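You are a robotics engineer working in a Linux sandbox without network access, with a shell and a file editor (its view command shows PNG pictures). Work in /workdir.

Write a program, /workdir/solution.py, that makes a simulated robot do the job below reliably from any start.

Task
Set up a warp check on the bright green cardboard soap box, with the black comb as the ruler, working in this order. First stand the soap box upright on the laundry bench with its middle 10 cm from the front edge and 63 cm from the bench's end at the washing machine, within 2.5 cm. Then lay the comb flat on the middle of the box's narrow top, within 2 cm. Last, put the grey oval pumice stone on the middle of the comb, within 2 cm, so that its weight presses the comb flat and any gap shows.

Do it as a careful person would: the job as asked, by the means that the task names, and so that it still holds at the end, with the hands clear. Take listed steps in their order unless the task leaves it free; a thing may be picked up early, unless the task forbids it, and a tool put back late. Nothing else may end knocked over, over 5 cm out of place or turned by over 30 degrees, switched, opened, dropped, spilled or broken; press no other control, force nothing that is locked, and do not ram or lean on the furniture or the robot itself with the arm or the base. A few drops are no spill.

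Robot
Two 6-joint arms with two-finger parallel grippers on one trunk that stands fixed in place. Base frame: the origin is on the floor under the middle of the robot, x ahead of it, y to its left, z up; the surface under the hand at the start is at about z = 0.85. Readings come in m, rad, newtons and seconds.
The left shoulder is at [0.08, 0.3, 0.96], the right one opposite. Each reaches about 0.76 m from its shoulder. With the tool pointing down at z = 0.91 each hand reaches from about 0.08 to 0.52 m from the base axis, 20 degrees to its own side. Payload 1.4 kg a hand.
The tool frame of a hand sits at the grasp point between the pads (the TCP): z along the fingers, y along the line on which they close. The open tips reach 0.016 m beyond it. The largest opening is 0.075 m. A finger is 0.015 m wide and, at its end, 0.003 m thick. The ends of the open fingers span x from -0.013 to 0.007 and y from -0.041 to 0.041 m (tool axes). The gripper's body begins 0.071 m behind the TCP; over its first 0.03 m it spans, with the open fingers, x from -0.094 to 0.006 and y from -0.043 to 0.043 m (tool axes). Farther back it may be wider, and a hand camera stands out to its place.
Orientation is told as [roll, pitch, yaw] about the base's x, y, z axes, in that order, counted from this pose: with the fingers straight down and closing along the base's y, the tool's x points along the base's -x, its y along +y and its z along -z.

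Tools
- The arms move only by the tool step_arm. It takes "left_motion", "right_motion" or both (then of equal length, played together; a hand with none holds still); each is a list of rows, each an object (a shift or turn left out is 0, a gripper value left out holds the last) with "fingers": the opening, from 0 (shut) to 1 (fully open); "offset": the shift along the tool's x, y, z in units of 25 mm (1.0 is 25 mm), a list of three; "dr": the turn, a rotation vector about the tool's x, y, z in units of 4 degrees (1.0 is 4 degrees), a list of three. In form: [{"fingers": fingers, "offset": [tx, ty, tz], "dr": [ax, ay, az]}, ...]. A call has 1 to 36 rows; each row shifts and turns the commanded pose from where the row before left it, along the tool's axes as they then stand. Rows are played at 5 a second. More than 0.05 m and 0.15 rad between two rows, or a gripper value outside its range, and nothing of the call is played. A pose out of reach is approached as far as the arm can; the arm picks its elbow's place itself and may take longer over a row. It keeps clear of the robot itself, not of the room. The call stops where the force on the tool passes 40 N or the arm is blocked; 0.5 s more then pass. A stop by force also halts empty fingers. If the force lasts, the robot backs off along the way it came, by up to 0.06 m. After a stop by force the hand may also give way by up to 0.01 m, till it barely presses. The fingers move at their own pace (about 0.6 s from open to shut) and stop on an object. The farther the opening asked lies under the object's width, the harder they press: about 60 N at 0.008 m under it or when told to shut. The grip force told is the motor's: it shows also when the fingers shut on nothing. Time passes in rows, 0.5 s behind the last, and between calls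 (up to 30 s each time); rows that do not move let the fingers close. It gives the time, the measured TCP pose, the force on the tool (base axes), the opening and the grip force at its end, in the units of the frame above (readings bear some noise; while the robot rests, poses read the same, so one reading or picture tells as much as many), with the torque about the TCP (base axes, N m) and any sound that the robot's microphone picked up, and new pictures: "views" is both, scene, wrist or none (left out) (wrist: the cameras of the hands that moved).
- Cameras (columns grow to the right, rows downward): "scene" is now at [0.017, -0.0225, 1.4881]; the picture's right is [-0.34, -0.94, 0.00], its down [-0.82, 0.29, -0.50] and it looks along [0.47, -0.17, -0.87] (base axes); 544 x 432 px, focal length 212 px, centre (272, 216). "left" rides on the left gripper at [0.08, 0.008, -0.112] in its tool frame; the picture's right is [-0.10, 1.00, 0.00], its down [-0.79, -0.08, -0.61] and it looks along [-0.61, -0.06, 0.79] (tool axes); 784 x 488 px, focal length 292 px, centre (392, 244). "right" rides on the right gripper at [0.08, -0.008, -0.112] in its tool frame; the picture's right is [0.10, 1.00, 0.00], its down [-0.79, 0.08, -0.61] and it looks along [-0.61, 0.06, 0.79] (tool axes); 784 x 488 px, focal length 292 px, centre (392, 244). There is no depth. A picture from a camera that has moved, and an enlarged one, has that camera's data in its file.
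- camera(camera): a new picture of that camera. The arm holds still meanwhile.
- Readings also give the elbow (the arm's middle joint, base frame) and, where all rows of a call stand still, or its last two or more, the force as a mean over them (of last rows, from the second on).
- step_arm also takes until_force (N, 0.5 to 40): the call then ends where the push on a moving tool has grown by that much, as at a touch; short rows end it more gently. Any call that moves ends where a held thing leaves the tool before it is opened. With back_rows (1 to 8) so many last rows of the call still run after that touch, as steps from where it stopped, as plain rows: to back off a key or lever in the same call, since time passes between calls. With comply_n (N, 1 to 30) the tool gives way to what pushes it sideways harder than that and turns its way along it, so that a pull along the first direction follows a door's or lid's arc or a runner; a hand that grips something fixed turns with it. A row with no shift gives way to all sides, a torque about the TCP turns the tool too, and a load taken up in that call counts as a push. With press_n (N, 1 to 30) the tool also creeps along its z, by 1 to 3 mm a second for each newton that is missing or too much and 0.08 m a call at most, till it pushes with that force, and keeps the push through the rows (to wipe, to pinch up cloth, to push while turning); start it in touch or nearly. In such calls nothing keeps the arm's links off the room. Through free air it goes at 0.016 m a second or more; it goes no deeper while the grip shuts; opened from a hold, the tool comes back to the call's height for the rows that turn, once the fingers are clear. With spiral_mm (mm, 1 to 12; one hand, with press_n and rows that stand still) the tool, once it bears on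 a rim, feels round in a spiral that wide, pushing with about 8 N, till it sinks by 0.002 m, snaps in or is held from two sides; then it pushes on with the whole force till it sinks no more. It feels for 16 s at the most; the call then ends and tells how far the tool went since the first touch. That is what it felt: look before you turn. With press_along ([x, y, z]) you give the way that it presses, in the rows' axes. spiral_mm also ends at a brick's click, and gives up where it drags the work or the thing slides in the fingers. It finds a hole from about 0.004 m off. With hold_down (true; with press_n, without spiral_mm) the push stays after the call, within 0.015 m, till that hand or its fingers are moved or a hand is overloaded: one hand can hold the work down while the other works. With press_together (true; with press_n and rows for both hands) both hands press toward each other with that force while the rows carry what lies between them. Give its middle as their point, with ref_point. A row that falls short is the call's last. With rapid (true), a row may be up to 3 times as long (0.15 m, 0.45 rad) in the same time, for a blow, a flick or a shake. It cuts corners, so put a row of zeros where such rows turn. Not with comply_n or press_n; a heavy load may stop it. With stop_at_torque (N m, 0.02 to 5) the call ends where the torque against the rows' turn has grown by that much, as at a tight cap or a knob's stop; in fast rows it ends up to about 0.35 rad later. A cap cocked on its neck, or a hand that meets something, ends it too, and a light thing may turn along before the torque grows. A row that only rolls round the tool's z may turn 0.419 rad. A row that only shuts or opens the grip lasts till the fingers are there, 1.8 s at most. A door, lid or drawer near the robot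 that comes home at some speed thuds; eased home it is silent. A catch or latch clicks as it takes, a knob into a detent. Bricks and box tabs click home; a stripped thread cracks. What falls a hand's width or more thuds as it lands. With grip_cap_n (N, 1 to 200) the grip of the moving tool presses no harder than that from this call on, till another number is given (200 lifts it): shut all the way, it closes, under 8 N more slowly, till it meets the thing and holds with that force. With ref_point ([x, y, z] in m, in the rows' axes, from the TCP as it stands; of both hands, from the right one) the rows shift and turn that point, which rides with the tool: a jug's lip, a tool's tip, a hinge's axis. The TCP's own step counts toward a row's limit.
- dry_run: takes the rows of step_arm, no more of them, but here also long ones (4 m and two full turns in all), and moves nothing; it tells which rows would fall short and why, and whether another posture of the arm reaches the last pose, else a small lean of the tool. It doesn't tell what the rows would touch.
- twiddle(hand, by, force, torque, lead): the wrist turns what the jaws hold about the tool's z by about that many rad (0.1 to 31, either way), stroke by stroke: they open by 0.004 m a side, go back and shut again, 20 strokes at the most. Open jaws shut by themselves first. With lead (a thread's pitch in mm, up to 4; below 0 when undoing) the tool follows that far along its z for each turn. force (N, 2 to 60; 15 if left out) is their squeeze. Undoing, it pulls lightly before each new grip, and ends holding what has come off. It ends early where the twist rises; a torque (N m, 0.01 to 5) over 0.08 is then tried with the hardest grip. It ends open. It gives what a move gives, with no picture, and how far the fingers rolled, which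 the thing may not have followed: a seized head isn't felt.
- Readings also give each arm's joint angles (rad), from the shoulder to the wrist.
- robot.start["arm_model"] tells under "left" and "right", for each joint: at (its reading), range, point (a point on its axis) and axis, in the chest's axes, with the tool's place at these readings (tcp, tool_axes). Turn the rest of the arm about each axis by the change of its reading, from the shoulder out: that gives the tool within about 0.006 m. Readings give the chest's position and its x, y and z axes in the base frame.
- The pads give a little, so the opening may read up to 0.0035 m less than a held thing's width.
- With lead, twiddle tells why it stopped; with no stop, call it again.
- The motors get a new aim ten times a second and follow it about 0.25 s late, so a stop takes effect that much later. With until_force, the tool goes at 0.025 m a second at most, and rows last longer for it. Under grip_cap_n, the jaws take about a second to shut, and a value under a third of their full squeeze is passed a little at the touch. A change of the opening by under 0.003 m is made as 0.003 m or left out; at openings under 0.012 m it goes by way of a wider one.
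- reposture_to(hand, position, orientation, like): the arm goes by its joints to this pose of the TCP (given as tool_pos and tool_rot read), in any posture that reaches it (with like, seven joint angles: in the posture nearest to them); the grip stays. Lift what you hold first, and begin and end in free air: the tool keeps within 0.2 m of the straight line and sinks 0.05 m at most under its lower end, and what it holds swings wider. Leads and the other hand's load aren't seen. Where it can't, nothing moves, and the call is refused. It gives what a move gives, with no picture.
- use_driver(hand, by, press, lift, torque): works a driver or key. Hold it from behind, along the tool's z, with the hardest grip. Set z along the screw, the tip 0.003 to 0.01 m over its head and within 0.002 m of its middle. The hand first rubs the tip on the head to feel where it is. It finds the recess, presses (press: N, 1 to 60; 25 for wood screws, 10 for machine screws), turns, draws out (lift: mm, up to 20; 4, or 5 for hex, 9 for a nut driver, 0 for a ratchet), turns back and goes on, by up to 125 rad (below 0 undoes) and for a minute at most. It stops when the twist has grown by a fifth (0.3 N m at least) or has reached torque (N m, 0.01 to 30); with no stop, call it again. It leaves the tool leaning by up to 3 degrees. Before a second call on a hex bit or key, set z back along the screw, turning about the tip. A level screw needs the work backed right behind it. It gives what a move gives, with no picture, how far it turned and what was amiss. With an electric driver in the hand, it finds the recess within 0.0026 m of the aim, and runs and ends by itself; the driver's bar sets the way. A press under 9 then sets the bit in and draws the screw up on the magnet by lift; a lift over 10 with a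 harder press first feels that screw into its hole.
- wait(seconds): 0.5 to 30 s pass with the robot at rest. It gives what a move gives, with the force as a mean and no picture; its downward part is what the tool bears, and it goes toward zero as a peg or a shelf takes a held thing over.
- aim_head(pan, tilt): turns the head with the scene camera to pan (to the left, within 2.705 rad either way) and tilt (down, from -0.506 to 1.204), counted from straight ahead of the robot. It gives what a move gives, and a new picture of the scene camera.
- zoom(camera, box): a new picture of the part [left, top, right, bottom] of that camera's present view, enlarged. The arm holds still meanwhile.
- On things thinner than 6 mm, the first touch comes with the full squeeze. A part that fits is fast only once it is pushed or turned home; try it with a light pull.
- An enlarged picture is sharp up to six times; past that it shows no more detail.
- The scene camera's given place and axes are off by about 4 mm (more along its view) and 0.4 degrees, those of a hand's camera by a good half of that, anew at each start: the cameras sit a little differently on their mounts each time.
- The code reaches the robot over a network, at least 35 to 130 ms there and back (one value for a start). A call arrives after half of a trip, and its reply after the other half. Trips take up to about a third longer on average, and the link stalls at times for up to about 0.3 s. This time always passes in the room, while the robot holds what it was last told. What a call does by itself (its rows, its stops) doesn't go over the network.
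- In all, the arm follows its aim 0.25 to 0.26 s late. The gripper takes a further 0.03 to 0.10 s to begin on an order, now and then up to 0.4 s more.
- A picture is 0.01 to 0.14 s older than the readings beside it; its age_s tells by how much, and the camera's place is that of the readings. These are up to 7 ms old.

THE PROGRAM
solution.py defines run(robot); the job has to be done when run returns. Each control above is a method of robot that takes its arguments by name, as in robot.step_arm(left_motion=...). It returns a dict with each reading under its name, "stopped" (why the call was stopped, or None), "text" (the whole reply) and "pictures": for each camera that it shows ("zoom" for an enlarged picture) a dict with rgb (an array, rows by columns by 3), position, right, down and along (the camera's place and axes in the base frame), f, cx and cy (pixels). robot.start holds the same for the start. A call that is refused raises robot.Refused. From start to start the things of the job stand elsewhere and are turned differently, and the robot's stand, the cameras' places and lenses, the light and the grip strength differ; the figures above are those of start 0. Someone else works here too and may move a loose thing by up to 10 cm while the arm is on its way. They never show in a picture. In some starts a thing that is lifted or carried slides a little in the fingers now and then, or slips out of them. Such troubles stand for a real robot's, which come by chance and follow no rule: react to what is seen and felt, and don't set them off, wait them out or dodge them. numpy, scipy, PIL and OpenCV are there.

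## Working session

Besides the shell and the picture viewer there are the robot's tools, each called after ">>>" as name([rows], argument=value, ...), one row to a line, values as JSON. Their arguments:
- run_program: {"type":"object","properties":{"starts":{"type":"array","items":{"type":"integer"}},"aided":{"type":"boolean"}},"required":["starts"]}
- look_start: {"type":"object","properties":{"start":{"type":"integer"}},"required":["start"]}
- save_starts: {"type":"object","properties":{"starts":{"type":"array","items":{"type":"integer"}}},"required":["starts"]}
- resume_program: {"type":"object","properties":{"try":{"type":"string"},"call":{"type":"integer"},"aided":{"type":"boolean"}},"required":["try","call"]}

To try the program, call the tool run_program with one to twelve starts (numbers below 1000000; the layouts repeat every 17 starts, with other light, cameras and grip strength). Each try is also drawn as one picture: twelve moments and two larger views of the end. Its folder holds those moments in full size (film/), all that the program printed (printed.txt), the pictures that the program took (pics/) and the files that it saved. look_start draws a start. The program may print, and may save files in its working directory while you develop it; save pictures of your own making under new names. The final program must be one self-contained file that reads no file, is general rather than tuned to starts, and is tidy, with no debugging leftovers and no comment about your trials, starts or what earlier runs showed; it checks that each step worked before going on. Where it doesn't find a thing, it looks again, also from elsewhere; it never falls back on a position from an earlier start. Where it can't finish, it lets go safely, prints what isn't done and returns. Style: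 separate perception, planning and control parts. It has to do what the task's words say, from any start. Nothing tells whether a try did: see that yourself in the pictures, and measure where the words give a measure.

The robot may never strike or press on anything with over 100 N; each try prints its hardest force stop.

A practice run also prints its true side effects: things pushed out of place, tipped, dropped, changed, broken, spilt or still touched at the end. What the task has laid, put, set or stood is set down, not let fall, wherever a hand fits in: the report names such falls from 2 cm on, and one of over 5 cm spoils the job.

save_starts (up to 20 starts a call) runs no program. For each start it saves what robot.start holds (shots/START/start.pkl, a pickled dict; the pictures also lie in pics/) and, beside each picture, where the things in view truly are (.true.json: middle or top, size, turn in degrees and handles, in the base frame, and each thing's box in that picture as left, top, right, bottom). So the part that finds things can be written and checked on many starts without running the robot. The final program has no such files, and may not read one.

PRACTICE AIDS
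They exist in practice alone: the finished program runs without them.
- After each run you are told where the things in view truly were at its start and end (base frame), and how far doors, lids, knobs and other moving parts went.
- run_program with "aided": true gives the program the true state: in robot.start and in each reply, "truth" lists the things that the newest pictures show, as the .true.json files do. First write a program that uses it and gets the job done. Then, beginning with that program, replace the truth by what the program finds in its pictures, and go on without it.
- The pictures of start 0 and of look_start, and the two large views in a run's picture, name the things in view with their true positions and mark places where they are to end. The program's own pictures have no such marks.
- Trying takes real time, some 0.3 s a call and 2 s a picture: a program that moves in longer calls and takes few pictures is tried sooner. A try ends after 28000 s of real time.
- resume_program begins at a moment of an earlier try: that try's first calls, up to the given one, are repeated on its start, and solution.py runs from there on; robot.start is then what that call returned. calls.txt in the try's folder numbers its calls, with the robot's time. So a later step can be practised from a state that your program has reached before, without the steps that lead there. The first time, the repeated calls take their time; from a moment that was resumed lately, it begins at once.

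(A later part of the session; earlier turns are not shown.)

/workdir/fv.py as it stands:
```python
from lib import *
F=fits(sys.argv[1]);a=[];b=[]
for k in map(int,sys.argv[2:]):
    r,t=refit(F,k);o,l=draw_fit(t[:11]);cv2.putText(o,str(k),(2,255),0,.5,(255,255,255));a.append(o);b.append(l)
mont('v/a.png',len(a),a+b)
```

>>> run_program(starts=[6,8,9,10,11,13,14,15])

```text
start 6: the program ran to its end; ended at 270 s after 131 calls; force stops 0; side effects: none; picture: runs/009_start6/film.png
truly, at the start (base frame, m): soap box middle [0.507, -0.049, 0.879], turned 0.0 degrees; laundry bench top [0.72, -0.005, 0.85], turned -90.0 degrees; comb middle [0.5, -0.407, 0.852], turned 0.0 degrees; pumice stone middle [0.42, 0.214, 0.864], turned 0.0 degrees; olive soap bar middle [0.67, -0.24, 0.865], turned -96.0 degrees; reading glasses middle [0.675, 0.37, 0.858], turned -86.0 degrees; bangle middle [0.68, 0.22, 0.854], turned -90.0 degrees; finger ring middle [0.65, 0.14, 0.854], turned -90.0 degrees; dosing cup middle [0.69, -0.36, 0.899], turned -90.0 degrees; cleaning cloth middle [0.487, -0.592, 0.851], its own corners [[0.371, -0.483, 0.851], [0.377, -0.701, 0.851], [0.597, -0.696, 0.851], [0.591, -0.478, 0.851]], 100% lying open; stain brush middle [0.665, -0.13, 0.867], turned -82.0 degrees; top peg drawer middle [0.571, 0.52, 0.656], slid to 0.0 (shut 0.0, open 0.43); rechargeable battery middle [0.66, -0.036, 0.857], turned -90.0 degrees; rechargeable battery middle [0.675, 0.044, 0.857], turned -90.0 degrees; capsule bowl middle [0.71, -0.52, 0.876], turned -90.0 degrees; top mending drawer middle [0.571, 0.04, 0.656], slid to 0.0 (shut 0.0, open 0.43)
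truly, at the end (base frame, m): soap box middle [0.45, -0.148, 0.879], turned 0.0 degrees; laundry bench top [0.72, -0.005, 0.85], turned -90.0 degrees; comb middle [0.448, -0.148, 0.91], turned -1.0 degrees; pumice stone middle [0.451, -0.148, 0.926], turned 0.0 degrees; cleaning cloth middle [0.487, -0.592, 0.851], its own corners [[0.371, -0.483, 0.851], [0.377, -0.701, 0.851], [0.597, -0.696, 0.851], [0.591, -0.478, 0.851]], 100% lying open
truly, parts that move: top peg drawer slides from 0 (shut) to 430 (open) mm: 0 at the start, 0 to 0 on the way, 0 at the end; top mending drawer slides from 0 (shut) to 430 (open) mm: 0 at the start, 0 to 0 on the way, 0 at the end; ultrasonic start button slides from 0 (shut) to 3 (open) mm: -0 at the start, -0 to -0 on the way, -0 at the end; hand washer crank turns from 0 (shut) to 360 (open) degrees: 0 at the start, 0 to 0 on the way, 0 at the end; right charger spring contact slides from 0 (shut) to 4 (open) mm: -0 at the start, -0 to -0 on the way, -0 at the end; left charger spring contact slides from 0 (shut) to 4 (open) mm: -0 at the start, -0 to -0 on the way, -0 at the end; dosing scale tare button slides from 0 (shut) to 2 (open) mm: -0 at the start, -0 to -0 on the way, -0 at the end; left detergent cupboard door turns from 0 (shut) to 105 (open) degrees: 0 at the start, 0 to 0 on the way, 0 at the end
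Looking again: the pumice stone didn't get down to its place.
The warp check is set up.

start 8: the program ran to its end; ended at 207 s after 108 calls; force stops 0; side effects: none; picture: runs/009_start8/film.png
truly, at the start (base frame, m): soap box middle [0.523, 0.015, 0.879], turned 0.0 degrees; laundry bench top [0.77, -0.005, 0.85], turned -90.0 degrees; comb middle [0.546, -0.374, 0.852], turned 0.0 degrees; pumice stone middle [0.503, 0.215, 0.864], turned 0.0 degrees; cleaning cloth middle [0.537, -0.592, 0.851], its own corners [[0.421, -0.483, 0.851], [0.427, -0.701, 0.851], [0.647, -0.696, 0.851], [0.641, -0.478, 0.851]], 100% lying open; olive soap bar middle [0.72, -0.24, 0.865], turned -96.0 degrees; reading glasses middle [0.725, 0.37, 0.858], turned -86.0 degrees; bangle middle [0.73, 0.22, 0.854], turned -90.0 degrees; finger ring middle [0.7, 0.14, 0.854], turned -90.0 degrees; dosing cup middle [0.74, -0.36, 0.899], turned -90.0 degrees; stain brush middle [0.715, -0.13, 0.867], turned -82.0 degrees; top peg drawer middle [0.621, 0.52, 0.656], slid to 0.0 (shut 0.0, open 0.43); top mending drawer middle [0.621, 0.04, 0.656], slid to 0.0 (shut 0.0, open 0.43); rechargeable battery middle [0.71, -0.036, 0.857], turned -90.0 degrees; rechargeable battery middle [0.725, 0.044, 0.857], turned -90.0 degrees; capsule bowl middle [0.76, -0.52, 0.876], turned -90.0 degrees
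truly, at the end (base frame, m): soap box middle [0.499, -0.147, 0.879], turned 1.0 degrees; laundry bench top [0.77, -0.005, 0.85], turned -90.0 degrees; comb middle [0.498, -0.146, 0.91], turned 1.0 degrees; pumice stone middle [0.502, -0.149, 0.926], turned 0.0 degrees
truly, parts that move: top peg drawer slides from 0 (shut) to 430 (open) mm: 0 at the start, 0 to 0 on the way, 0 at the end; top mending drawer slides from 0 (shut) to 430 (open) mm: 0 at the start, 0 to 0 on the way, 0 at the end; left arm of the reading glasses turns from 0 (shut) to 92 (open) degrees: -0 at the start, -0 to -0 on the way, -0 at the end; ultrasonic start button slides from 0 (shut) to 3 (open) mm: -0 at the start, -0 to -0 on the way, -0 at the end; right charger spring contact slides from 0 (shut) to 4 (open) mm: -0 at the start, -0 to -0 on the way, -0 at the end; right arm of the reading glasses turns from 0 (shut) to 92 (open) degrees: -0 at the start, -0 to -0 on the way, -0 at the end; dosing scale tare button slides from 0 (shut) to 2 (open) mm: -0 at the start, -0 to -0 on the way, -0 at the end; left detergent cupboard door turns from 0 (shut) to 105 (open) degrees: 0 at the start, 0 to 0 on the way, 0 at the end
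The warp check is set up.

start 9: the program ran to its end; ended at 206 s after 110 calls; force stops 0; side effects: none; picture: runs/009_start9/film.png
truly, at the start (base frame, m): soap box middle [0.467, 0.015, 0.879], turned 0.0 degrees; laundry bench top [0.72, -0.005, 0.85], turned -90.0 degrees; comb middle [0.433, -0.222, 0.852], turned 0.0 degrees; pumice stone middle [0.569, 0.173, 0.864], turned 0.0 degrees; olive soap bar middle [0.67, -0.24, 0.865], turned -96.0 degrees; reading glasses middle [0.675, 0.37, 0.858], turned -86.0 degrees; bangle middle [0.68, 0.22, 0.854], turned -90.0 degrees; finger ring middle [0.65, 0.14, 0.854], turned -90.0 degrees; dosing cup middle [0.69, -0.36, 0.899], turned -90.0 degrees; cleaning cloth middle [0.487, -0.592, 0.851], its own corners [[0.371, -0.483, 0.851], [0.377, -0.701, 0.851], [0.597, -0.696, 0.851], [0.591, -0.478, 0.851]], 100% lying open; stain brush middle [0.665, -0.13, 0.867], turned -82.0 degrees; top peg drawer middle [0.571, 0.52, 0.656], slid to 0.0 (shut 0.0, open 0.43); rechargeable battery middle [0.66, -0.036, 0.857], turned -90.0 degrees; rechargeable battery middle [0.675, 0.044, 0.857], turned -90.0 degrees; capsule bowl middle [0.71, -0.52, 0.876], turned -90.0 degrees; top mending drawer middle [0.571, 0.04, 0.656], slid to 0.0 (shut 0.0, open 0.43)
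truly, at the end (base frame, m): soap box middle [0.446, -0.147, 0.879], turned 1.0 degrees; laundry bench top [0.72, -0.005, 0.85], turned -90.0 degrees; comb middle [0.444, -0.147, 0.91], turned 0.0 degrees; pumice stone middle [0.448, -0.148, 0.926], turned 0.0 degrees; cleaning cloth middle [0.487, -0.592, 0.851], its own corners [[0.371, -0.483, 0.851], [0.377, -0.701, 0.851], [0.597, -0.696, 0.851], [0.591, -0.478, 0.851]], 100% lying open
truly, parts that move: top peg drawer slides from 0 (shut) to 430 (open) mm: 0 at the start, 0 to 0 on the way, 0 at the end; top mending drawer slides from 0 (shut) to 430 (open) mm: 0 at the start, 0 to 0 on the way, 0 at the end; right arm of the reading glasses turns from 0 (shut) to 92 (open) degrees: -0 at the start, -0 to -0 on the way, -0 at the end; left arm of the reading glasses turns from 0 (shut) to 92 (open) degrees: -0 at the start, -0 to -0 on the way, -0 at the end; ultrasonic start button slides from 0 (shut) to 3 (open) mm: -0 at the start, -0 to -0 on the way, -0 at the end; hand washer crank turns from 0 (shut) to 360 (open) degrees: 0 at the start, 0 to 0 on the way, 0 at the end; dosing scale tare button slides from 0 (shut) to 2 (open) mm: -0 at the start, -0 to -0 on the way, -0 at the end; left detergent cupboard door turns from 0 (shut) to 105 (open) degrees: 0 at the start, 0 to 0 on the way, 0 at the end
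The warp check is set up.

start 10: the program ran to its end; ended at 168 s after 85 calls; force stops 0; side effects: none; picture: runs/009_start10/film.png
truly, at the start (base frame, m): soap box middle [0.456, 0.04, 0.879], turned 0.0 degrees; laundry bench top [0.67, 0.045, 0.85], turned -90.0 degrees; comb middle [0.391, -0.288, 0.852], turned 0.0 degrees; pumice stone middle [0.38, 0.131, 0.864], turned 0.0 degrees; finger ring middle [0.6, 0.19, 0.854], turned -90.0 degrees; bangle middle [0.63, 0.27, 0.854], turned -90.0 degrees; dosing cup middle [0.64, -0.31, 0.899], turned -90.0 degrees; cleaning cloth middle [0.437, -0.542, 0.851], its own corners [[0.321, -0.433, 0.851], [0.327, -0.651, 0.851], [0.547, -0.646, 0.851], [0.541, -0.428, 0.851]], 100% lying open; olive soap bar middle [0.62, -0.19, 0.865], turned -96.0 degrees; reading glasses middle [0.625, 0.42, 0.858], turned -86.0 degrees; rechargeable battery middle [0.625, 0.094, 0.857], turned -90.0 degrees; capsule bowl middle [0.66, -0.47, 0.876], turned -90.0 degrees; stain brush middle [0.615, -0.08, 0.867], turned -82.0 degrees; detergent capsule middle [0.686, -0.455, 0.864], turned -50.0 degrees; top mending drawer middle [0.521, 0.09, 0.656], slid to 0.0 (shut 0.0, open 0.43); ultrasonic start button middle [0.736, 0.386, 0.883], slid to -0.0 (shut 0.0, open 0.003)
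truly, at the end (base frame, m): soap box middle [0.398, -0.098, 0.879], turned 0.0 degrees; laundry bench top [0.67, 0.045, 0.85], turned -90.0 degrees; comb middle [0.397, -0.098, 0.91], turned 0.0 degrees; pumice stone middle [0.398, -0.099, 0.926], turned 0.0 degrees; cleaning cloth middle [0.437, -0.542, 0.851], its own corners [[0.321, -0.433, 0.851], [0.327, -0.651, 0.851], [0.547, -0.646, 0.851], [0.541, -0.428, 0.851]], 100% lying open
truly, parts that move: top mending drawer slides from 0 (shut) to 430 (open) mm: 0 at the start, 0 to 0 on the way, 0 at the end; ultrasonic start button slides from 0 (shut) to 3 (open) mm: -0 at the start, -0 to -0 on the way, -0 at the end; right arm of the reading glasses turns from 0 (shut) to 92 (open) degrees: -0 at the start, -0 to -0 on the way, -0 at the end; left arm of the reading glasses turns from 0 (shut) to 92 (open) degrees: -0 at the start, -0 to -0 on the way, -0 at the end; ultrasonic bath lid turns from 0 (shut) to 105 (open) degrees: -0 at the start, -0 to -0 on the way, -0 at the end; right charger spring contact slides from 0 (shut) to 4 (open) mm: -0 at the start, -0 to -0 on the way, -0 at the end; dosing scale tare button slides from 0 (shut) to 2 (open) mm: -0 at the start, -0 to -0 on the way, -0 at the end; left detergent cupboard door turns from 0 (shut) to 105 (open) degrees: 0 at the start, 0 to 0 on the way, 0 at the end
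The warp check is set up.

start 11: the program ran to its end; ended at 200 s after 104 calls; force stops 0; side effects: none; picture: runs/009_start11/film.png
truly, at the start (base frame, m): soap box middle [0.544, -0.039, 0.879], turned 0.0 degrees; laundry bench top [0.72, -0.005, 0.85], turned -90.0 degrees; comb middle [0.452, -0.35, 0.852], turned 0.0 degrees; pumice stone middle [0.585, 0.287, 0.864], turned 0.0 degrees; olive soap bar middle [0.67, -0.24, 0.865], turned -96.0 degrees; reading glasses middle [0.675, 0.37, 0.858], turned -86.0 degrees; bangle middle [0.68, 0.22, 0.854], turned -90.0 degrees; dosing cup middle [0.69, -0.36, 0.899], turned -90.0 degrees; finger ring middle [0.65, 0.14, 0.854], turned -90.0 degrees; cleaning cloth middle [0.487, -0.592, 0.851], its own corners [[0.371, -0.483, 0.851], [0.377, -0.701, 0.851], [0.597, -0.696, 0.851], [0.591, -0.478, 0.851]], 100% lying open; stain brush middle [0.665, -0.13, 0.867], turned -82.0 degrees; top peg drawer middle [0.571, 0.52, 0.656], slid to 0.0 (shut 0.0, open 0.43); rechargeable battery middle [0.66, -0.036, 0.857], turned -90.0 degrees; rechargeable battery middle [0.675, 0.044, 0.857], turned -90.0 degrees; capsule bowl middle [0.71, -0.52, 0.876], turned -90.0 degrees; top mending drawer middle [0.571, 0.04, 0.656], slid to 0.0 (shut 0.0, open 0.43)
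truly, at the end (base frame, m): soap box middle [0.445, -0.148, 0.879], turned 1.0 degrees; laundry bench top [0.72, -0.005, 0.85], turned -90.0 degrees; comb middle [0.444, -0.148, 0.91], turned 0.0 degrees; pumice stone middle [0.447, -0.149, 0.926], turned 0.0 degrees; cleaning cloth middle [0.487, -0.592, 0.851], its own corners [[0.371, -0.483, 0.851], [0.377, -0.701, 0.851], [0.597, -0.696, 0.851], [0.591, -0.478, 0.851]], 100% lying open
truly, parts that move: top peg drawer slides from 0 (shut) to 430 (open) mm: 0 at the start, 0 to 0 on the way, 0 at the end; top mending drawer slides from 0 (shut) to 430 (open) mm: 0 at the start, 0 to 0 on the way, 0 at the end; right arm of the reading glasses turns from 0 (shut) to 92 (open) degrees: -0 at the start, -0 to -0 on the way, -0 at the end; left arm of the reading glasses turns from 0 (shut) to 92 (open) degrees: -0 at the start, -0 to -0 on the way, -0 at the end; ultrasonic start button slides from 0 (shut) to 3 (open) mm: -0 at the start, -0 to -0 on the way, -0 at the end; hand washer crank turns from 0 (shut) to 360 (open) degrees: 0 at the start, 0 to 0 on the way, 0 at the end; right charger spring contact slides from 0 (shut) to 4 (open) mm: -0 at the start, -0 to -0 on the way, -0 at the end; left charger spring contact slides from 0 (shut) to 4 (open) mm: -0 at the start, -0 to -0 on the way, -0 at the end
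The warp check is set up.

start 13: the program ran to its end; ended at 240 s after 122 calls; force stops 0; side effects: none; picture: runs/009_start13/film.png
truly, at the start (base frame, m): soap box middle [0.564, -0.007, 0.879], turned 0.0 degrees; laundry bench top [0.77, -0.005, 0.85], turned -90.0 degrees; comb middle [0.58, -0.353, 0.852], turned 0.0 degrees; pumice stone middle [0.569, 0.281, 0.864], turned 0.0 degrees; cleaning cloth middle [0.537, -0.592, 0.851], its own corners [[0.421, -0.483, 0.851], [0.427, -0.701, 0.851], [0.647, -0.696, 0.851], [0.641, -0.478, 0.851]], 100% lying open; olive soap bar middle [0.72, -0.24, 0.865], turned -96.0 degrees; reading glasses middle [0.725, 0.37, 0.858], turned -86.0 degrees; bangle middle [0.73, 0.22, 0.854], turned -90.0 degrees; dosing cup middle [0.74, -0.36, 0.899], turned -90.0 degrees; stain brush middle [0.715, -0.13, 0.867], turned -82.0 degrees; top peg drawer middle [0.621, 0.52, 0.656], slid to 0.0 (shut 0.0, open 0.43); top mending drawer middle [0.621, 0.04, 0.656], slid to 0.0 (shut 0.0, open 0.43); rechargeable battery middle [0.71, -0.036, 0.857], turned -90.0 degrees; rechargeable battery middle [0.725, 0.044, 0.857], turned -90.0 degrees; capsule bowl middle [0.76, -0.52, 0.876], turned -90.0 degrees; left detergent cupboard door middle [0.44, -0.343, 0.456], turned to 0.0 degrees (shut 0.0, open 105.0)
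truly, at the end (base frame, m): soap box middle [0.498, -0.148, 0.879], turned 1.0 degrees; laundry bench top [0.77, -0.005, 0.85], turned -90.0 degrees; comb middle [0.495, -0.148, 0.91], turned 0.0 degrees; pumice stone middle [0.496, -0.149, 0.926], turned 1.0 degrees
truly, parts that move: top peg drawer slides from 0 (shut) to 430 (open) mm: 0 at the start, 0 to 0 on the way, 0 at the end; top mending drawer slides from 0 (shut) to 430 (open) mm: 0 at the start, 0 to 0 on the way, 0 at the end; left detergent cupboard door turns from 0 (shut) to 105 (open) degrees: 0 at the start, 0 to 0 on the way, 0 at the end; right arm of the reading glasses turns from 0 (shut) to 92 (open) degrees: -0 at the start, -0 to -0 on the way, -0 at the end; left arm of the reading glasses turns from 0 (shut) to 92 (open) degrees: -0 at the start, -0 to -0 on the way, -0 at the end; ultrasonic start button slides from 0 (shut) to 3 (open) mm: -0 at the start, -0 to -0 on the way, -0 at the end; dosing scale tare button slides from 0 (shut) to 2 (open) mm: -0 at the start, -0 to -0 on the way, -0 at the end; right charger spring contact slides from 0 (shut) to 4 (open) mm: -0 at the start, -0 to -0 on the way, -0 at the end
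Looking again: the pumice stone is no longer where it was.
The warp check is set up.

start 14: the program ran to its end; ended at 256 s after 136 calls; force stops 0; side effects: none; picture: runs/009_start14/film.png
truly, at the start (base frame, m): soap box middle [0.493, -0.076, 0.879], turned 0.0 degrees; laundry bench top [0.72, -0.055, 0.85], turned -90.0 degrees; comb middle [0.502, -0.423, 0.852], turned 0.0 degrees; pumice stone middle [0.446, 0.304, 0.864], turned 0.0 degrees; olive soap bar middle [0.67, -0.29, 0.865], turned -96.0 degrees; reading glasses middle [0.675, 0.32, 0.858], turned -86.0 degrees; right arm of the reading glasses middle [0.681, 0.321, 0.865], turned to -0.0 degrees (shut 0.0, open 92.0); left arm of the reading glasses middle [0.681, 0.32, 0.859], turned to -0.0 degrees (shut 0.0, open 92.0); stain brush middle [0.665, -0.18, 0.867], turned -82.0 degrees; bangle middle [0.68, 0.17, 0.854], turned -90.0 degrees; dosing cup middle [0.69, -0.41, 0.899], turned -90.0 degrees; finger ring middle [0.65, 0.09, 0.854], turned -90.0 degrees; top peg drawer middle [0.571, 0.47, 0.656], slid to 0.0 (shut 0.0, open 0.43); rechargeable battery middle [0.66, -0.086, 0.857], turned -90.0 degrees; cleaning cloth middle [0.487, -0.642, 0.851], its own corners [[0.371, -0.533, 0.851], [0.377, -0.751, 0.851], [0.597, -0.746, 0.851], [0.591, -0.528, 0.851]], 100% lying open; ultrasonic start button middle [0.786, 0.286, 0.883], slid to -0.0 (shut 0.0, open 0.003)
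truly, at the end (base frame, m): soap box middle [0.449, -0.195, 0.879], turned 1.0 degrees; laundry bench top [0.72, -0.055, 0.85], turned -90.0 degrees; comb middle [0.447, -0.195, 0.91], turned 1.0 degrees; pumice stone middle [0.449, -0.196, 0.926], turned 1.0 degrees
truly, parts that move: right arm of the reading glasses turns from 0 (shut) to 92 (open) degrees: -0 at the start, -0 to -0 on the way, -0 at the end; left arm of the reading glasses turns from 0 (shut) to 92 (open) degrees: -0 at the start, -0 to -0 on the way, -0 at the end; top peg drawer slides from 0 (shut) to 430 (open) mm: 0 at the start, 0 to 0 on the way, 0 at the end; ultrasonic start button slides from 0 (shut) to 3 (open) mm: -0 at the start, -0 to -0 on the way, -0 at the end; hand washer crank turns from 0 (shut) to 360 (open) degrees: 0 at the start, 0 to 0 on the way, 0 at the end; top mending drawer slides from 0 (shut) to 430 (open) mm: 0 at the start, 0 to 0 on the way, 0 at the end; left charger spring contact slides from 0 (shut) to 4 (open) mm: -0 at the start, -0 to -0 on the way, -0 at the end; right charger spring contact slides from 0 (shut) to 4 (open) mm: -0 at the start, -0 to -0 on the way, -0 at the end
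Looking again: the right arm stopped: stopped in row 7 (right hand): the held thing left the tool; the commanded pose is now the measured one.
Looking again: the pumice stone is no longer where it was.
The warp check is set up.

start 15: the program ran to its end; ended at 184 s after 102 calls; force stops 0; side effects: none; picture: runs/009_start15/film.png
truly, at the start (base frame, m): soap box middle [0.491, 0.058, 0.879], turned 0.0 degrees; laundry bench top [0.72, 0.045, 0.85], turned -90.0 degrees; comb middle [0.501, -0.178, 0.852], turned 0.0 degrees; pumice stone middle [0.438, 0.38, 0.864], turned 0.0 degrees; cleaning cloth middle [0.487, -0.542, 0.851], its own corners [[0.371, -0.433, 0.851], [0.377, -0.651, 0.851], [0.597, -0.646, 0.851], [0.591, -0.428, 0.851]], 100% lying open; finger ring middle [0.65, 0.19, 0.854], turned -90.0 degrees; bangle middle [0.68, 0.27, 0.854], turned -90.0 degrees; dosing cup middle [0.69, -0.31, 0.899], turned -90.0 degrees; olive soap bar middle [0.67, -0.19, 0.865], turned -96.0 degrees; stain brush middle [0.665, -0.08, 0.867], turned -82.0 degrees; rechargeable battery middle [0.675, 0.094, 0.857], turned -90.0 degrees; capsule bowl middle [0.71, -0.47, 0.876], turned -90.0 degrees; top mending drawer middle [0.571, 0.09, 0.656], slid to 0.0 (shut 0.0, open 0.43); rechargeable battery middle [0.66, 0.014, 0.857], turned -90.0 degrees; top peg drawer middle [0.571, 0.57, 0.656], slid to 0.0 (shut 0.0, open 0.43); left detergent cupboard door middle [0.39, -0.293, 0.456], turned to 0.0 degrees (shut 0.0, open 105.0)
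truly, at the end (base frame, m): soap box middle [0.449, -0.099, 0.879], turned 0.0 degrees; laundry bench top [0.72, 0.045, 0.85], turned -90.0 degrees; comb middle [0.447, -0.096, 0.91], turned -2.0 degrees; pumice stone middle [0.441, -0.09, 0.926], turned -18.0 degrees; cleaning cloth middle [0.487, -0.542, 0.851], its own corners [[0.371, -0.433, 0.851], [0.377, -0.651, 0.851], [0.597, -0.646, 0.851], [0.591, -0.428, 0.851]], 100% lying open
truly, parts that move: top mending drawer slides from 0 (shut) to 430 (open) mm: 0 at the start, 0 to 0 on the way, 0 at the end; top peg drawer slides from 0 (shut) to 430 (open) mm: 0 at the start, 0 to 0 on the way, 0 at the end; left detergent cupboard door turns from 0 (shut) to 105 (open) degrees: 0 at the start, 0 to 0 on the way, 0 at the end; right arm of the reading glasses turns from 0 (shut) to 92 (open) degrees: -0 at the start, -0 to -0 on the way, -0 at the end; left arm of the reading glasses turns from 0 (shut) to 92 (open) degrees: -0 at the start, -0 to -0 on the way, -0 at the end; dosing scale tare button slides from 0 (shut) to 2 (open) mm: -0 at the start, -0 to -0 on the way, -0 at the end; hand washer crank turns from 0 (shut) to 360 (open) degrees: 0 at the start, 0 to 0 on the way, 0 at the end; ultrasonic start button slides from 0 (shut) to 3 (open) mm: -0 at the start, -0 to -0 on the way, -0 at the end
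Looking again: the comb is no longer where it was.
Looking again: the left arm stopped: out of reach.
The warp check is set up.
```

```bash
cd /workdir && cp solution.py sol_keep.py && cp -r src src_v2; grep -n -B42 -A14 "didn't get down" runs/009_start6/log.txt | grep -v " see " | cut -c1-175
```

```text
158-   fit#45 pumice stone f292 7.9 -2.6 -1.1 / 0.4 1.2 0.0 60/72 0.30 L0.36 BAD
159- HELD None
160-  play l t154.2 n5 at [0.452, -0.1493, 0.9305] lag 4.7 -4.0 25.5 / -2.4 -2.6 0.2 F[-2.5, 4.2, 1.9] w0.0509 g17.2 
162-   fit#46 pumice stone f292 9.8 -3.5 -14.3 / 2.0 6.1 -0.1 80/80 0.29 L1.00 
163- HELD 4.2 0.0 17.2 / 0.0 6.4 -0.0
164-  play l t156.3 n5 at [0.4475, -0.1488, 0.9337] lag 10.9 -9.3 20.8 / -3.8 -2.4 0.9 F[5.0, -6.7, 2.8] w0.0509 g17.0 
166-   fit#47 pumice stone f292 3.2 -1.0 2.2 / -0.6 -2.0 0.0 79/79 0.18 L1.00 
167- HELD -3.7 0.0 1.5 / -0.0 -2.1 0.0
168- RELEASE off 11.7 -5.0 3.5 / -2.0 -1.9 0.9
169-  play l t161.9 n22 at [0.4128, 0.1426, 0.8833] lag -2.4 0.2 -6.4 / 0.8 1.2 -0.1 F[2.8, -2.4, -1.3] w0.0509 g16.9 
171-   fit#48 pumice stone f292 -8.5 0.6 -1.2 / 0.1 1.9 0.0 77/77 0.35 L1.00 
172- HELD 6.2 0.0 -6.0 / 0.0 1.9 -0.0
173-bare 5597 0
174-  play l t164.8 n8 at [0.414, 0.2142, 0.8857] lag -1.6 -0.3 -5.0 / 0.2 1.0 -0.2 F[1.8, -0.8, -1.8] w0.0509 g17.1 
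176-   fit#49 pumice stone f292 0.1 0.0 -0.2 / 0.0 0.0 0.0 77/77 0.21 L1.00 
177- HELD 0.2 0.0 0.2 / 0.0 0.0 -0.0
178-  play l t166.6 n4 at [0.4097, 0.2154, 0.9004] lag -3.9 1.1 -8.2 / 0.4 1.3 -0.1 F[0.3, -0.3, -3.6] w0.0509 g16.5 
180-   fit#50 pumice stone f292 1.7 -0.0 0.1 / 0.0 0.1 -0.0 77/77 0.25 L1.00 
181- HELD -1.1 0.0 1.3 / 0.0 0.1 0.0
182-bare 5990 0
183-  play l t168.9 n4 at [0.4116, 0.2133, 0.9045] lag -2.2 -1.3 -3.8 / 0.3 1.5 -0.3 F[2.7, -2.1, 0.6] w0.0509 g16.9 
185-   fit#51 pumice stone f292 -0.2 0.0 -0.0 / -0.0 -0.0 -0.0 78/78 0.12 L1.00 
186- HELD 0.1 -0.0 -0.2 / -0.0 -0.0 -0.0
187-  play l t170.9 n4 at [0.4071, 0.2117, 0.9182] lag -3.9 0.1 -8.5 / 0.4 1.2 -0.2 F[0.6, -0.2, -2.8] w0.0509 g16.6 
189-   fit#52 pumice stone f292 -0.1 0.0 -0.1 / -0.0 -0.0 -0.0 78/78 0.15 L1.00 
190- HELD 0.1 0.0 -0.1 / -0.0 -0.0 -0.0
191-bare 7513 0
192-  play l t173.5 n6 at [0.4129, 0.2141, 0.892] lag -1.4 -0.4 1.1 / -0.0 0.5 -0.3 F[-1.1, -1.2, 2.4] w0.0509 g17.4 
194-   fit#53 pumice stone f292 -0.1 0.0 -0.1 / -0.0 -0.1 -0.0 78/78 0.05 L1.00 
195- HELD 0.1 0.0 -0.0 / -0.0 -0.1 0.0
196-  play l t176.2 n5 at [0.4135, 0.2138, 0.8678] lag -0.8 -0.7 0.6 / -0.0 0.1 -0.2 F[-1.2, 0.5, 3.8] w0.0509 g16.9 
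197-  play l t177.7 n3 at [0.4136, 0.2139, 0.8678] lag -0.7 -0.6 0.6 / -0.0 0.1 -0.2 F[-2.5, -0.3, 1.8] w0.0638 g0.0 
198-  play l t179.9 n8 at [0.3887, 0.2144, 0.9043] lag -0.9 0.4 -3.5 / 0.3 0.3 -0.1 F[1.1, 0.6, -1.6] w0.0638 g0.1 
199:PRINT Looking again: the pumice stone didn't get down to its place.
200-  play l t184.6 n20 at [0.0861, 0.5184, 0.9844] lag -0.5 -0.2 -0.6 / 0.3 0.1 -0.1 F[1.0, -1.2, -1.1] w0.0638 g0.1 
201-   fit#54 pumice stone f1206 -4.6 -0.1 0.0 / 0.0 0.0 0.9 115/120 0.77 L0.94 
202-   fit#55 comb f1229 0.1 0.1 0.0 / 0.0 0.0 0.1 108/120 0.93 L0.55 
203-   fit#56 soap box f1276 0.1 -0.0 0.0 / 0.0 0.0 -0.1 81/120 0.46 L0.43 
204-WORLD pumi [0.4171, 0.2139, 0.864] y0.4 miss inf; comb [0.4505, -0.1471, 0.91] y-0.6 miss 1.1; soap [0.4514, -0.1464, 0.879] y-1.2 miss 1.8; 10
205-MOVE left pumice stone tilt 22 to [0.4225, -0.0055, 0.864] y0.2 merit 0.0
206-  play l t190.4 n19 at [0.3747, 0.2121, 0.9394] lag -1.0 -1.5 2.7 / -0.0 -0.4 -0.1 F[-1.0, -0.1, 0.4] w0.0749 g0.1 
208-   fit#57 pumice stone f292 -16.3 -1.1 0.0 / 0.0 0.0 2.4 84/120 0.72 L0.60 BAD
209-   fit#58 pumice stone f1206 -0.2 0.1 0.0 / 0.0 0.0 1.1 56/56 0.93 L1.00 
210-  play l t193.5 n7 at [0.3924, 0.2152, 0.9046] lag -1.4 0.4 0.6 / 0.0 -0.0 -0.0 F[0.5, 0.0, 0.2] w0.0749 g0.0 
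212-   fit#59 pumice stone f292 -11.7 2.0 0.0 / 0.0 0.0 5.0 108/120 0.77 L0.88 
213-  play l t195.7 n5 at [0.3836, 0.2129, 0.9039] lag 0.9 0.3 -2.2 / -0.1 0.3 -0.4 F[3.9, -0.4, -0.4] w0.0749 g0.0 
```

```bash
cd /workdir && grep -n -B14 -A16 "PRINT Looking again: the right arm" runs/009_start14/log.txt | grep -v " see " | cut -c1-215; echo; grep -E "WORLD|MOVE|PRINT" runs/009_start15/log.txt | cut -c1-200; grep -B12 -A12 "PRINT Looking again: the left arm" runs/009_start15/log.txt | grep -v " see " | cut -c1-175
```

```text
178-   fit#49 pumice stone f292 0.1 -0.0 0.0 / 0.0 0.0 -0.2 116/120 0.91 L0.95 
179-  play r t169.4 n4 at [0.4219, -0.0152, 0.8706] lag -1.2 -1.2 3.5 / -0.3 -0.1 -0.4 F[-4.5, -2.6, 0.5] w0.0749 g0.0 
180-  play r t170.8 n4 at [0.4223, -0.0135, 0.8695] lag 1.1 0.2 3.1 / 0.1 -0.4 -0.2 F[-1.2, -1.6, -0.3] w0.0749 g0.0 
181-  play r t172.2 n4 at [0.4214, -0.014, 0.8698] lag 2.5 1.0 3.3 / 0.4 -0.6 0.1 F[0.8, 0.1, 1.0] w0.0749 g0.0 
182-  play r t175.8 n7 at [0.4193, -0.0151, 0.8679] lag 0.3 -0.1 1.3 / 0.2 -0.0 0.1 F[-0.9, -0.8, 0.3] w0.0508 g17.4 
184-   fit#50 pumice stone f292 -0.0 0.2 0.0 / 0.0 0.0 0.1 80/81 0.90 L0.97 
185- GRASP off -0.3 -0.5 -2.1 / -0.0 0.4 0.3 fit 0.0 0.2 -0.0 / -0.0 -0.0 -0.1
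186-   fit#51 pumice stone f292 0.1 -0.0 -0.2 / -0.1 0.4 -0.0 80/81 0.90 L0.97 
187- HELD 0.0 -0.0 0.2 / 0.1 0.4 0.0
188-  play r t178.5 n12 at [0.4302, -0.0836, 0.9049] lag -5.9 41.4 -50.7 / -0.4 0.2 -0.3 F[-5.1, -2.7, -0.5] w0.0329 g0.1 stopped in row 7 (right hand): the held thing left the tool; the commanded pose is now the me
189-  play r t180.4 n5 at [0.4284, -0.0845, 0.9217] lag -1.8 -0.9 -6.2 / -0.5 0.9 -0.0 F[-4.1, -2.4, -3.2] w0.0 g0.0 
190-  play r t182.0 n3 at [0.4281, -0.084, 0.9218] lag -2.1 -0.4 -6.0 / -0.5 0.8 0.1 F[0.4, -0.2, -0.6] w0.0644 g0.0 
191-  play r t184.2 n8 at [0.4037, -0.0851, 0.9548] lag -0.4 -0.9 -7.0 / -0.3 0.6 0.3 F[1.4, -0.4, -1.9] w0.0644 g0.0 
192:PRINT Looking again: the right arm stopped: stopped in row 7 (right hand): the held thing left the tool; the commanded pose is now the measured one.
193-  play r t189.4 n23 at [0.0862, -0.521, 0.9854] lag -0.2 -2.6 0.5 / -0.4 0.3 0.1 F[0.7, -2.7, 0.8] w0.0644 g0.0 
194-   fit#52 pumice stone f1276 6.9 4.3 0.0 / 0.0 0.0 1.7 39/120 0.06 L0.29 BAD
195-search pumice stone [0.86, 0.7, 0.7]
196-   fit#53 pumice stone f1288 1.3 0.5 0.0 / 0.0 0.0 5.8 112/120 0.90 L0.91 
197-   fit#54 pumice stone f1144 -0.4 -2.0 0.0 / 0.0 0.0 -0.3 94/120 0.77 L0.67 
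198-   fit#55 pumice stone f1144 -0.7 -2.1 0.0 / 0.0 0.0 18.4 100/120 0.76 L0.74 
199-   fit#56 comb f1184 -0.1 0.0 0.0 / 0.0 0.0 -0.0 106/120 0.91 L0.55 
200-   fit#57 soap box f1228 -0.1 -0.0 0.0 / 0.0 0.0 0.0 89/120 0.58 L0.64 
201-WORLD pumi [0.4284, -0.0688, 0.864] y-6.2 miss inf; comb [0.4478, -0.1937, 0.91] y0.3 miss 0.5; soap [0.4479, -0.1932, 0.879] y-0.4 miss 1.8; 10
202-MOVE right pumice stone tilt 22 to [0.4478, -0.1935, 0.926] y0.3 merit -0.2
203-  play r t197.8 n24 at [0.3863, -0.0625, 0.9436] lag -0.8 1.9 6.9 / 0.4 -0.7 -0.0 F[-0.6, 0.6, 3.0] w0.0749 g0.1 
205-   fit#58 pumice stone f292 -0.0 0.0 0.0 / 0.0 0.0 0.5 114/120 0.86 L0.94 
206-  play r t200.3 n7 at [0.4034, -0.0667, 0.9027] lag -2.4 1.5 3.0 / 0.1 0.0 -0.2 F[-3.0, -0.8, 0.1] w0.0749 g0.1 
208-   fit#59 pumice stone f292 -0.8 3.5 0.0 / 0.0 0.0 -5.9 38/120 0.18 L0.23 BAD

WORLD pumi [0.4379, 0.3782, 0.864] y-0.1 miss inf; comb [0.5016, -0.1792, 0.852] y-0.1 miss inf; soap [0.4903, 0.0564, 0.879] y-0.1 miss 159.9; 8
MOVE right soap box tilt 36 to [0.449, -0.098, 0.879] y-0.0 merit -0.5
WORLD pumi [0.4379, 0.3781, 0.864] y0.0 miss inf; comb [0.5015, -0.1793, 0.852] y-0.1 miss inf; soap [0.4483, -0.1005, 0.879] y-0.5 miss 2.6; 8
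MOVE right comb tilt 15 to [0.4483, -0.1005, 0.91] y-0.5 merit -0.3
PRINT Looking again: the comb is no longer where it was.
WORLD pumi [0.4379, 0.3781, 0.864] y-0.0 miss inf; comb [0.433, -0.2425, 0.852] y1.2 miss inf; soap [0.4483, -0.1005, 0.879] y-0.6 miss 2.6; 8
MOVE right comb tilt 22 to [0.4483, -0.1005, 0.91] y-0.6 merit 0.0
WORLD pumi [0.4379, 0.3781, 0.864] y-0.1 miss inf; comb [0.4483, -0.0995, 0.91] y-0.7 miss 0.7; soap [0.4489, -0.0998, 0.879] y-0.9 miss 1.8; 8
MOVE left pumice stone tilt 36 to [0.4483, -0.0996, 0.926] y-17.9 merit -1.6
PRINT Looking again: the left arm stopped: out of reach.
WORLD pumi [0.4404, -0.0919, 0.926] y-16.8 miss 9.8; comb [0.4483, -0.0977, 0.91] y-2.4 miss 3.9; soap [0.4497, -0.1014, 0.879] y-2.4 miss 3.5; 8
PRINT The warp check is set up.
 HELD 5.5 0.0 -2.6 / -0.0 -10.9 -0.0
  play l t165.8 n7 at [0.4454, -0.1002, 0.9369] lag -6.0 2.8 -1.0 / -1.1 -4.6 -0.2 F[2.7, -3.1, 0.7] w0.0507 g17.1 
   fit#51 pumice stone f292 -2.2 0.7 -0.6 / 0.9 2.8 0.0 75/90 0.51 L0.78 
 HELD 2.3 0.0 -0.6 / 0.0 2.9 0.0
  play l t167.5 n5 at [0.4472, -0.1036, 0.9489] lag -10.5 -0.2 12.7 / -3.0 -8.2 -0.2 F[-2.9, 1.9, 0.5] w0.0507 g17.4 
  play l t168.3 n25 at [0.4446, -0.1006, 0.9442] lag 18.8 -350.2 48.3 / -0.4 -2.1 -14.9 F[1.0, -0.7, 0.5] w0.0507 g16.9 
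  play l t169.5 n24 at [0.4425, -0.0991, 0.9511] lag 17.3 -349.3 55.2 / -0.6 -2.5 -15.0 F[-2.8, 2.9, -0.4] w0.0507 g16.8 
  play l t170.6 n24 at [0.4409, -0.0962, 0.9563] lag 16.0 -346.6 60.4 / -0.5 -2.2 -14.9 F[-2.3, 0.9, -0.3] w0.0507 g17.4 
  play l t171.8 n10 at [0.4382, -0.0943, 0.9328] lag -2.9 2.1 58.2 / 2.1 1.9 -0.1 F[4.2, -4.4, 1.1] w0.0507 g17.0 stopped in row 2 (left hand): the force on the tool changed b
  play l t173.0 n3 at [0.4384, -0.0948, 0.9352] lag 0.2 -0.5 2.4 / -0.2 0.0 0.0 F[-0.3, -0.4, -0.1] w0.0636 g0.1 
  play l t175.2 n8 at [0.4174, -0.0872, 0.9828] lag 2.0 0.2 7.4 / -0.8 -0.4 -0.2 F[-3.1, 3.3, 0.3] w0.0636 g0.1 
PRINT Looking again: the left arm stopped: out of reach.
  play l t181.7 n30 at [0.0902, 0.5205, 0.9814] lag 3.6 2.2 -3.6 / -0.2 -0.1 0.1 F[0.9, 3.0, 0.9] w0.0636 g0.0 
   fit#52 pumice stone f1103 -0.4 -2.3 0.0 / 0.0 0.0 1.5 31/120 0.05 L0.21 BAD
search pumice stone [0.79, 0.85]
   fit#53 pumice stone f1210 -1.7 -0.8 0.0 / 0.0 0.0 -10.8 118/120 0.93 L0.97 
   fit#54 pumice stone f1355 3.0 0.4 0.0 / 0.0 0.0 -4.4 32/32 0.73 L1.00 
   fit#55 comb f1234 -0.0 1.7 0.0 / 0.0 0.0 -1.7 62/73 0.91 L0.58 
   fit#56 soap box f1285 0.7 -1.6 0.0 / 0.0 0.0 -1.5 43/50 0.57 L0.70 
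WORLD pumi [0.4404, -0.0919, 0.926] y-16.8 miss 9.8; comb [0.4483, -0.0977, 0.91] y-2.4 miss 3.9; soap [0.4497, -0.1014, 0.879] y-2.4 miss 3.5; 8
PRINT The warp check is set up.
```

```bash
cd /workdir && sed -n 113,160p runs/009_start6/log.txt | cut -c1-150; python3 fv.py 009_start6 39 41 42 44 45 46 57 59
```

```text
 RELEASE off -0.3 -0.1 0.1 / -0.0 -0.4 -0.1
  play r t111.1 n3 at [0.4437, -0.1467, 0.9248] lag 0.9 -0.5 4.3 / 0.6 -0.5 0.2 F[-1.3, -1.4, 0.6] w0.0461 g0.1 
  play r t112.9 n6 at [0.4312, -0.1487, 0.9358] lag -1.3 -2.1 -7.5 / -0.5 1.1 0.2 F[1.0, -0.5, -2.6] w0.0461 g0.0 
  play r t117.8 n21 at [0.0877, -0.5207, 0.9844] lag 1.1 -2.4 -0.6 / -0.1 0.2 0.1 F[-0.3, -0.4, -0.7] w0.0461 g0.0 
   fit#31 pumice stone f1206 -0.0 0.0 0.0 / 0.0 0.0 0.1 117/120 0.78 L0.96 
   fit#32 comb f1229 -0.5 -0.3 0.0 / 0.0 0.0 -0.4 109/120 0.93 L0.59 
   fit#33 soap box f1276 0.4 0.4 0.0 / 0.0 0.0 -0.8 83/120 0.46 L0.43 
WORLD pumi [0.4213, 0.2144, 0.864] y0.3 miss inf; comb [0.4504, -0.1471, 0.91] y-0.7 miss 1.2; soap [0.4514, -0.1464, 0.879] y-1.1 miss 1.7; 10
MOVE left pumice stone tilt 42 to [0.4504, -0.1468, 0.926] y-17.9 merit -1.9
  play l t123.4 n19 at [0.3787, 0.2145, 0.9405] lag 0.7 0.3 4.5 / -0.1 -0.6 0.1 F[-1.3, -1.5, 1.7] w0.075 g0.1 
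   see l err 4.9 2.0 0.2 / -0.7 3.5 1.9 shift [-1.3  1.9  2.1] (32, 15) FAILED
   fit#34 pumice stone f292 2.5 -5.6 0.0 / 0.0 0.0 -3.0 67/120 0.51 L0.37 BAD
   fit#35 pumice stone f1206 -7.4 5.2 0.0 / 0.0 0.0 19.0 24/29 0.49 L0.73 
  play l t127.1 n10 at [0.3872, 0.2134, 0.9006] lag -1.2 1.0 -0.7 / -0.1 0.1 -0.1 F[-2.1, 2.7, -1.1] w0.075 g0.0 
   see l err 5.6 8.8 -9.4 / 1.3 2.9 1.7 shift [-1.6  1.6  2.4] (75, 63) 
   fit#36 pumice stone f292 6.8 -5.6 0.0 / 0.0 0.0 -17.8 94/112 0.41 L0.83 
  play l t130.2 n10 at [0.397, 0.21, 0.9024] lag -1.8 0.1 -3.8 / 0.3 0.8 0.2 F[1.2, -1.3, -1.5] w0.075 g0.0 
   see l err 3.9 5.1 -12.3 / 0.9 3.5 1.7 shift [-1.1  1.3  2. ] (167, 150) 
   fit#37 pumice stone f292 0.6 0.2 0.0 / 0.0 0.0 -2.4 119/120 0.55 L0.98 
  play l t132.6 n6 at [0.4212, 0.2126, 0.8821] lag 0.4 -1.3 3.2 / -0.4 -0.3 0.2 F[-0.7, -0.7, 2.7] w0.075 g0.2 
   see l err 4.3 4.4 -12.4 / 0.6 3.7 1.7 shift [-1.1  1.7  2.5] (58, 50) 
   fit#38 pumice stone f292 0.1 -0.2 0.0 / 0.0 0.0 0.4 116/120 0.59 L0.94 
  play l t134.6 n5 at [0.4186, 0.2146, 0.8695] lag 0.8 -1.3 3.7 / -0.4 -0.5 -0.0 F[-1.8, 0.7, 2.4] w0.075 g0.2 
  play l t138.4 n7 at [0.4185, 0.2153, 0.8686] lag 0.8 -0.6 2.8 / -0.3 -0.4 -0.0 F[-0.9, -0.6, 1.8] w0.0509 g16.8 
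   see l err 3.9 4.6 -11.7 / 0.7 3.5 1.7 shift None (30, 25) 
   fit#39 pumice stone f292 0.7 -0.1 0.0 / -0.0 -0.0 -0.2 81/81 0.51 L1.00 
 GRASP off 0.0 0.9 0.3 / 0.1 -0.2 -0.3 fit -0.5 -0.0 0.5 / 0.1 -0.0 0.2
   fit#40 pumice stone f292 1.3 -0.2 -0.3 / 2.5 -0.1 -4.1 80/81 0.51 L0.96 
 HELD -0.7 -0.2 1.1 / 0.9 -0.0 4.7
  play l t143.7 n21 at [0.4399, -0.0706, 0.9572] lag -0.9 2.6 0.0 / 0.2 0.5 -0.1 F[-3.7, 5.2, -2.5] w0.0509 g17.0 
   see l err 10.1 13.8 -13.3 / 2.9 2.5 1.8 shift None (249, 235) 
   fit#41 pumice stone f292 1.7 -0.4 -0.2 / -0.1 -0.4 -0.0 82/82 0.68 L1.00 
 HELD -1.1 -0.0 1.3 / -0.0 -0.4 -0.0
   fit#42 comb f292 -0.0 0.3 0.0 / 0.0 0.0 1.3 81/110 0.80 L0.73 
 SUPPORT comb -0.0 0.3 0.0 / 0.0 0.0 1.3
  play l t146.9 n8 at [0.4452, -0.1426, 0.9612] lag 0.4 2.3 1.8 / -0.2 0.3 0.0 F[-4.6, 7.8, -4.0] w0.0509 g17.1 
   see l err 11.5 14.6 -14.4 / 3.2 2.3 1.8 shift None (323, 290) 
   fit#43 pumice stone f292 -5.9 1.9 0.3 / 3.0 9.3 0.0 76/78 0.43 L0.97 
 HELD 4.4 -0.0 -4.3 / 0.0 9.8 -0.0
  play l t149.7 n7 at [0.453, -0.1498, 0.9391] lag 1.2 -0.2 -1.4 / 0.1 0.4 0.1 F[3.5, -4.5, 1.8] w0.0509 g16.7 
   see l err 12.8 14.0 -16.5 / 3.1 2.3 1.7 shift None (107, 103) 
   fit#44 pumice stone f292 -1.0 0.2 14.0 / -1.0 -2.9 -0.0 61/67 0.29 L0.85 
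 HELD -10.3 0.0 -9.5 / -0.0 -3.1 0.0
  play l t152.0 n5 at [0.4517, -0.1481, 0.9338] lag 2.8 -1.7 11.6 / -0.8 -1.8 0.2 F[2.2, -3.1, 2.6] w0.0509 g16.5 
   see l err 11.4 12.8 -15.7 / 3.1 2.2 1.5 shift None (108, 102) 
   fit#45 pumice stone f292 7.9 -2.6 -1.1 / 0.4 1.2 0.0 60/72 0.30 L0.36 BAD
 HELD None
  play l t154.2 n5 at [0.452, -0.1493, 0.9305] lag 4.7 -4.0 25.5 / -2.4 -2.6 0.2 F[-2.5, 4.2, 1.9] w0.0509 g17.2 
```

View /workdir/v/a.png

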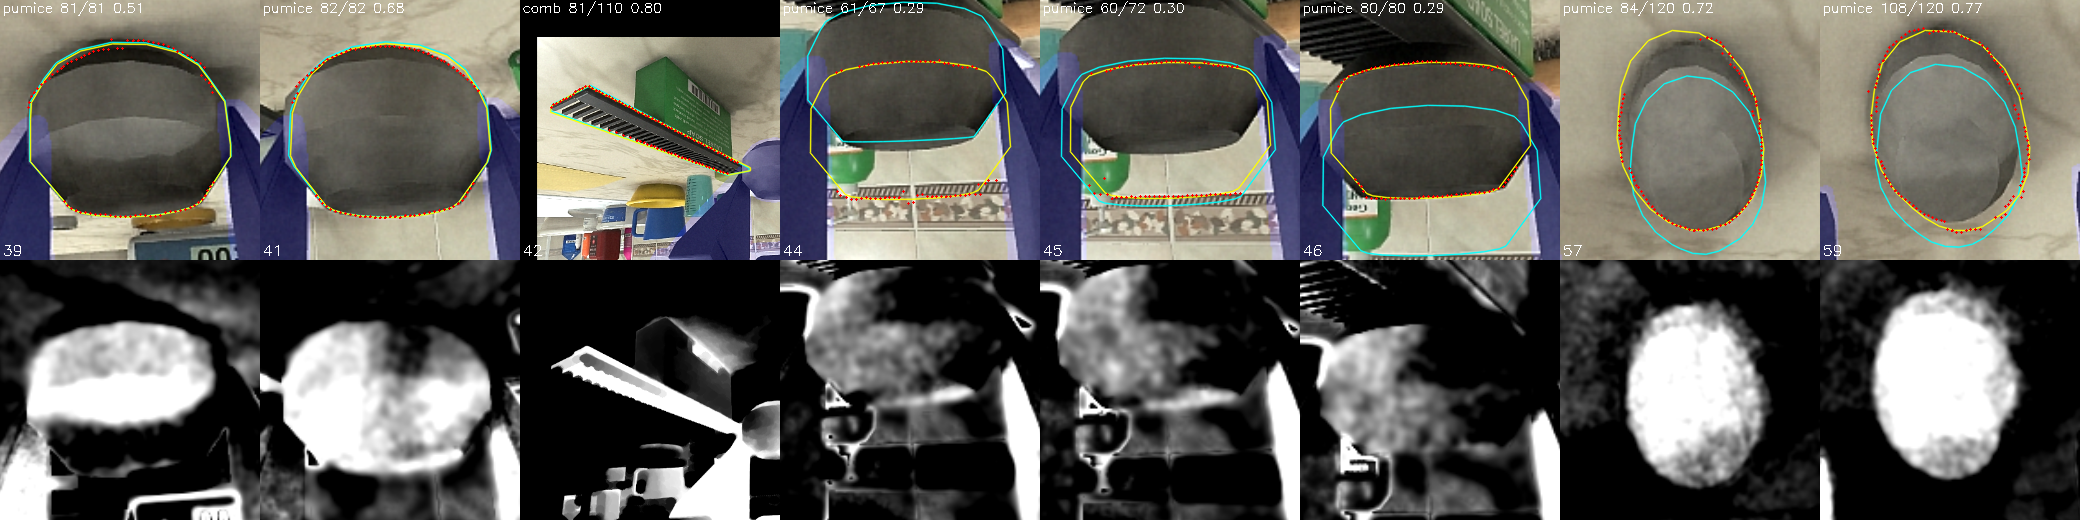

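```bash
cd /workdir && cat > t18.py <<'E'
import re,sys,glob
for f in sorted(sum([glob.glob(f'runs/{p}*/log.txt') for p in sys.argv[1:]],[])):
    mv=fit=None
    for l in open(f):
        if l.startswith('MOVE'): mv=' '.join(l.split()[1:6])
        if 'fit#' in l: fit=l.split()[0]+' '+' '.join(l.split('/ ')[-1].split()[3:])
        if 'HELD' in l:
            x=[float(a) for a in re.findall(r'-?[\d.]+',l)]
            if not x or max(map(abs,x[:3]))>3 or max(map(abs,x[3:]))>3: print(f.split('/')[1],mv,fit,l.strip())
E
python3 t18.py 009
```

```text
009_start10 right pumice stone tilt 36 fit#39 82/82 0.82 L1.00 HELD -1.8 -0.0 2.7 / -0.3 -0.4 4.7
009_start13 right pumice stone tilt 42 fit#65 78/79 0.68 L0.96 HELD -1.3 -0.3 2.2 / 0.7 -0.1 4.3
009_start13 right pumice stone tilt 42 fit#66 77/78 0.73 L0.95 HELD -3.5 -0.0 3.5 / -0.0 1.7 0.0
009_start13 right pumice stone tilt 42 fit#68 76/79 0.56 L0.92 HELD 3.3 0.0 -2.9 / 0.0 -1.7 -0.0
009_start14 right soap box tilt 22 fit#14 75/75 0.98 L1.00 HELD 0.9 0.0 4.6 / 0.0 -0.5 0.0
009_start15 left pumice stone tilt 36 fit#46 73/79 0.56 L0.90 HELD 0.1 -0.2 0.0 / -0.4 0.4 4.9
009_start15 left pumice stone tilt 36 fit#47 77/85 0.65 L0.89 HELD -1.7 0.0 6.2 / -0.0 -1.3 -0.0
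009_start15 left pumice stone tilt 36 fit#50 74/89 0.53 L0.72 HELD 5.5 0.0 -2.6 / -0.0 -10.9 -0.0
009_start6 left pumice stone tilt 42 fit#40 80/81 0.51 L0.96 HELD -0.7 -0.2 1.1 / 0.9 -0.0 4.7
009_start6 left pumice stone tilt 42 fit#43 76/78 0.43 L0.97 HELD 4.4 -0.0 -4.3 / 0.0 9.8 -0.0
009_start6 left pumice stone tilt 42 fit#44 61/67 0.29 L0.85 HELD -10.3 0.0 -9.5 / -0.0 -3.1 0.0
009_start6 left pumice stone tilt 42 fit#45 60/72 0.30 L0.36 BAD HELD None
009_start6 left pumice stone tilt 42 fit#46 80/80 0.29 L1.00 HELD 4.2 0.0 17.2 / 0.0 6.4 -0.0
009_start6 left pumice stone tilt 42 fit#47 79/79 0.18 L1.00 HELD -3.7 0.0 1.5 / -0.0 -2.1 0.0
009_start6 left pumice stone tilt 42 fit#48 77/77 0.35 L1.00 HELD 6.2 0.0 -6.0 / 0.0 1.9 -0.0
009_start6 left pumice stone tilt 22 fit#66 88/109 0.89 L0.74 HELD -2.2 0.0 17.3 / -0.0 4.2 0.0
```

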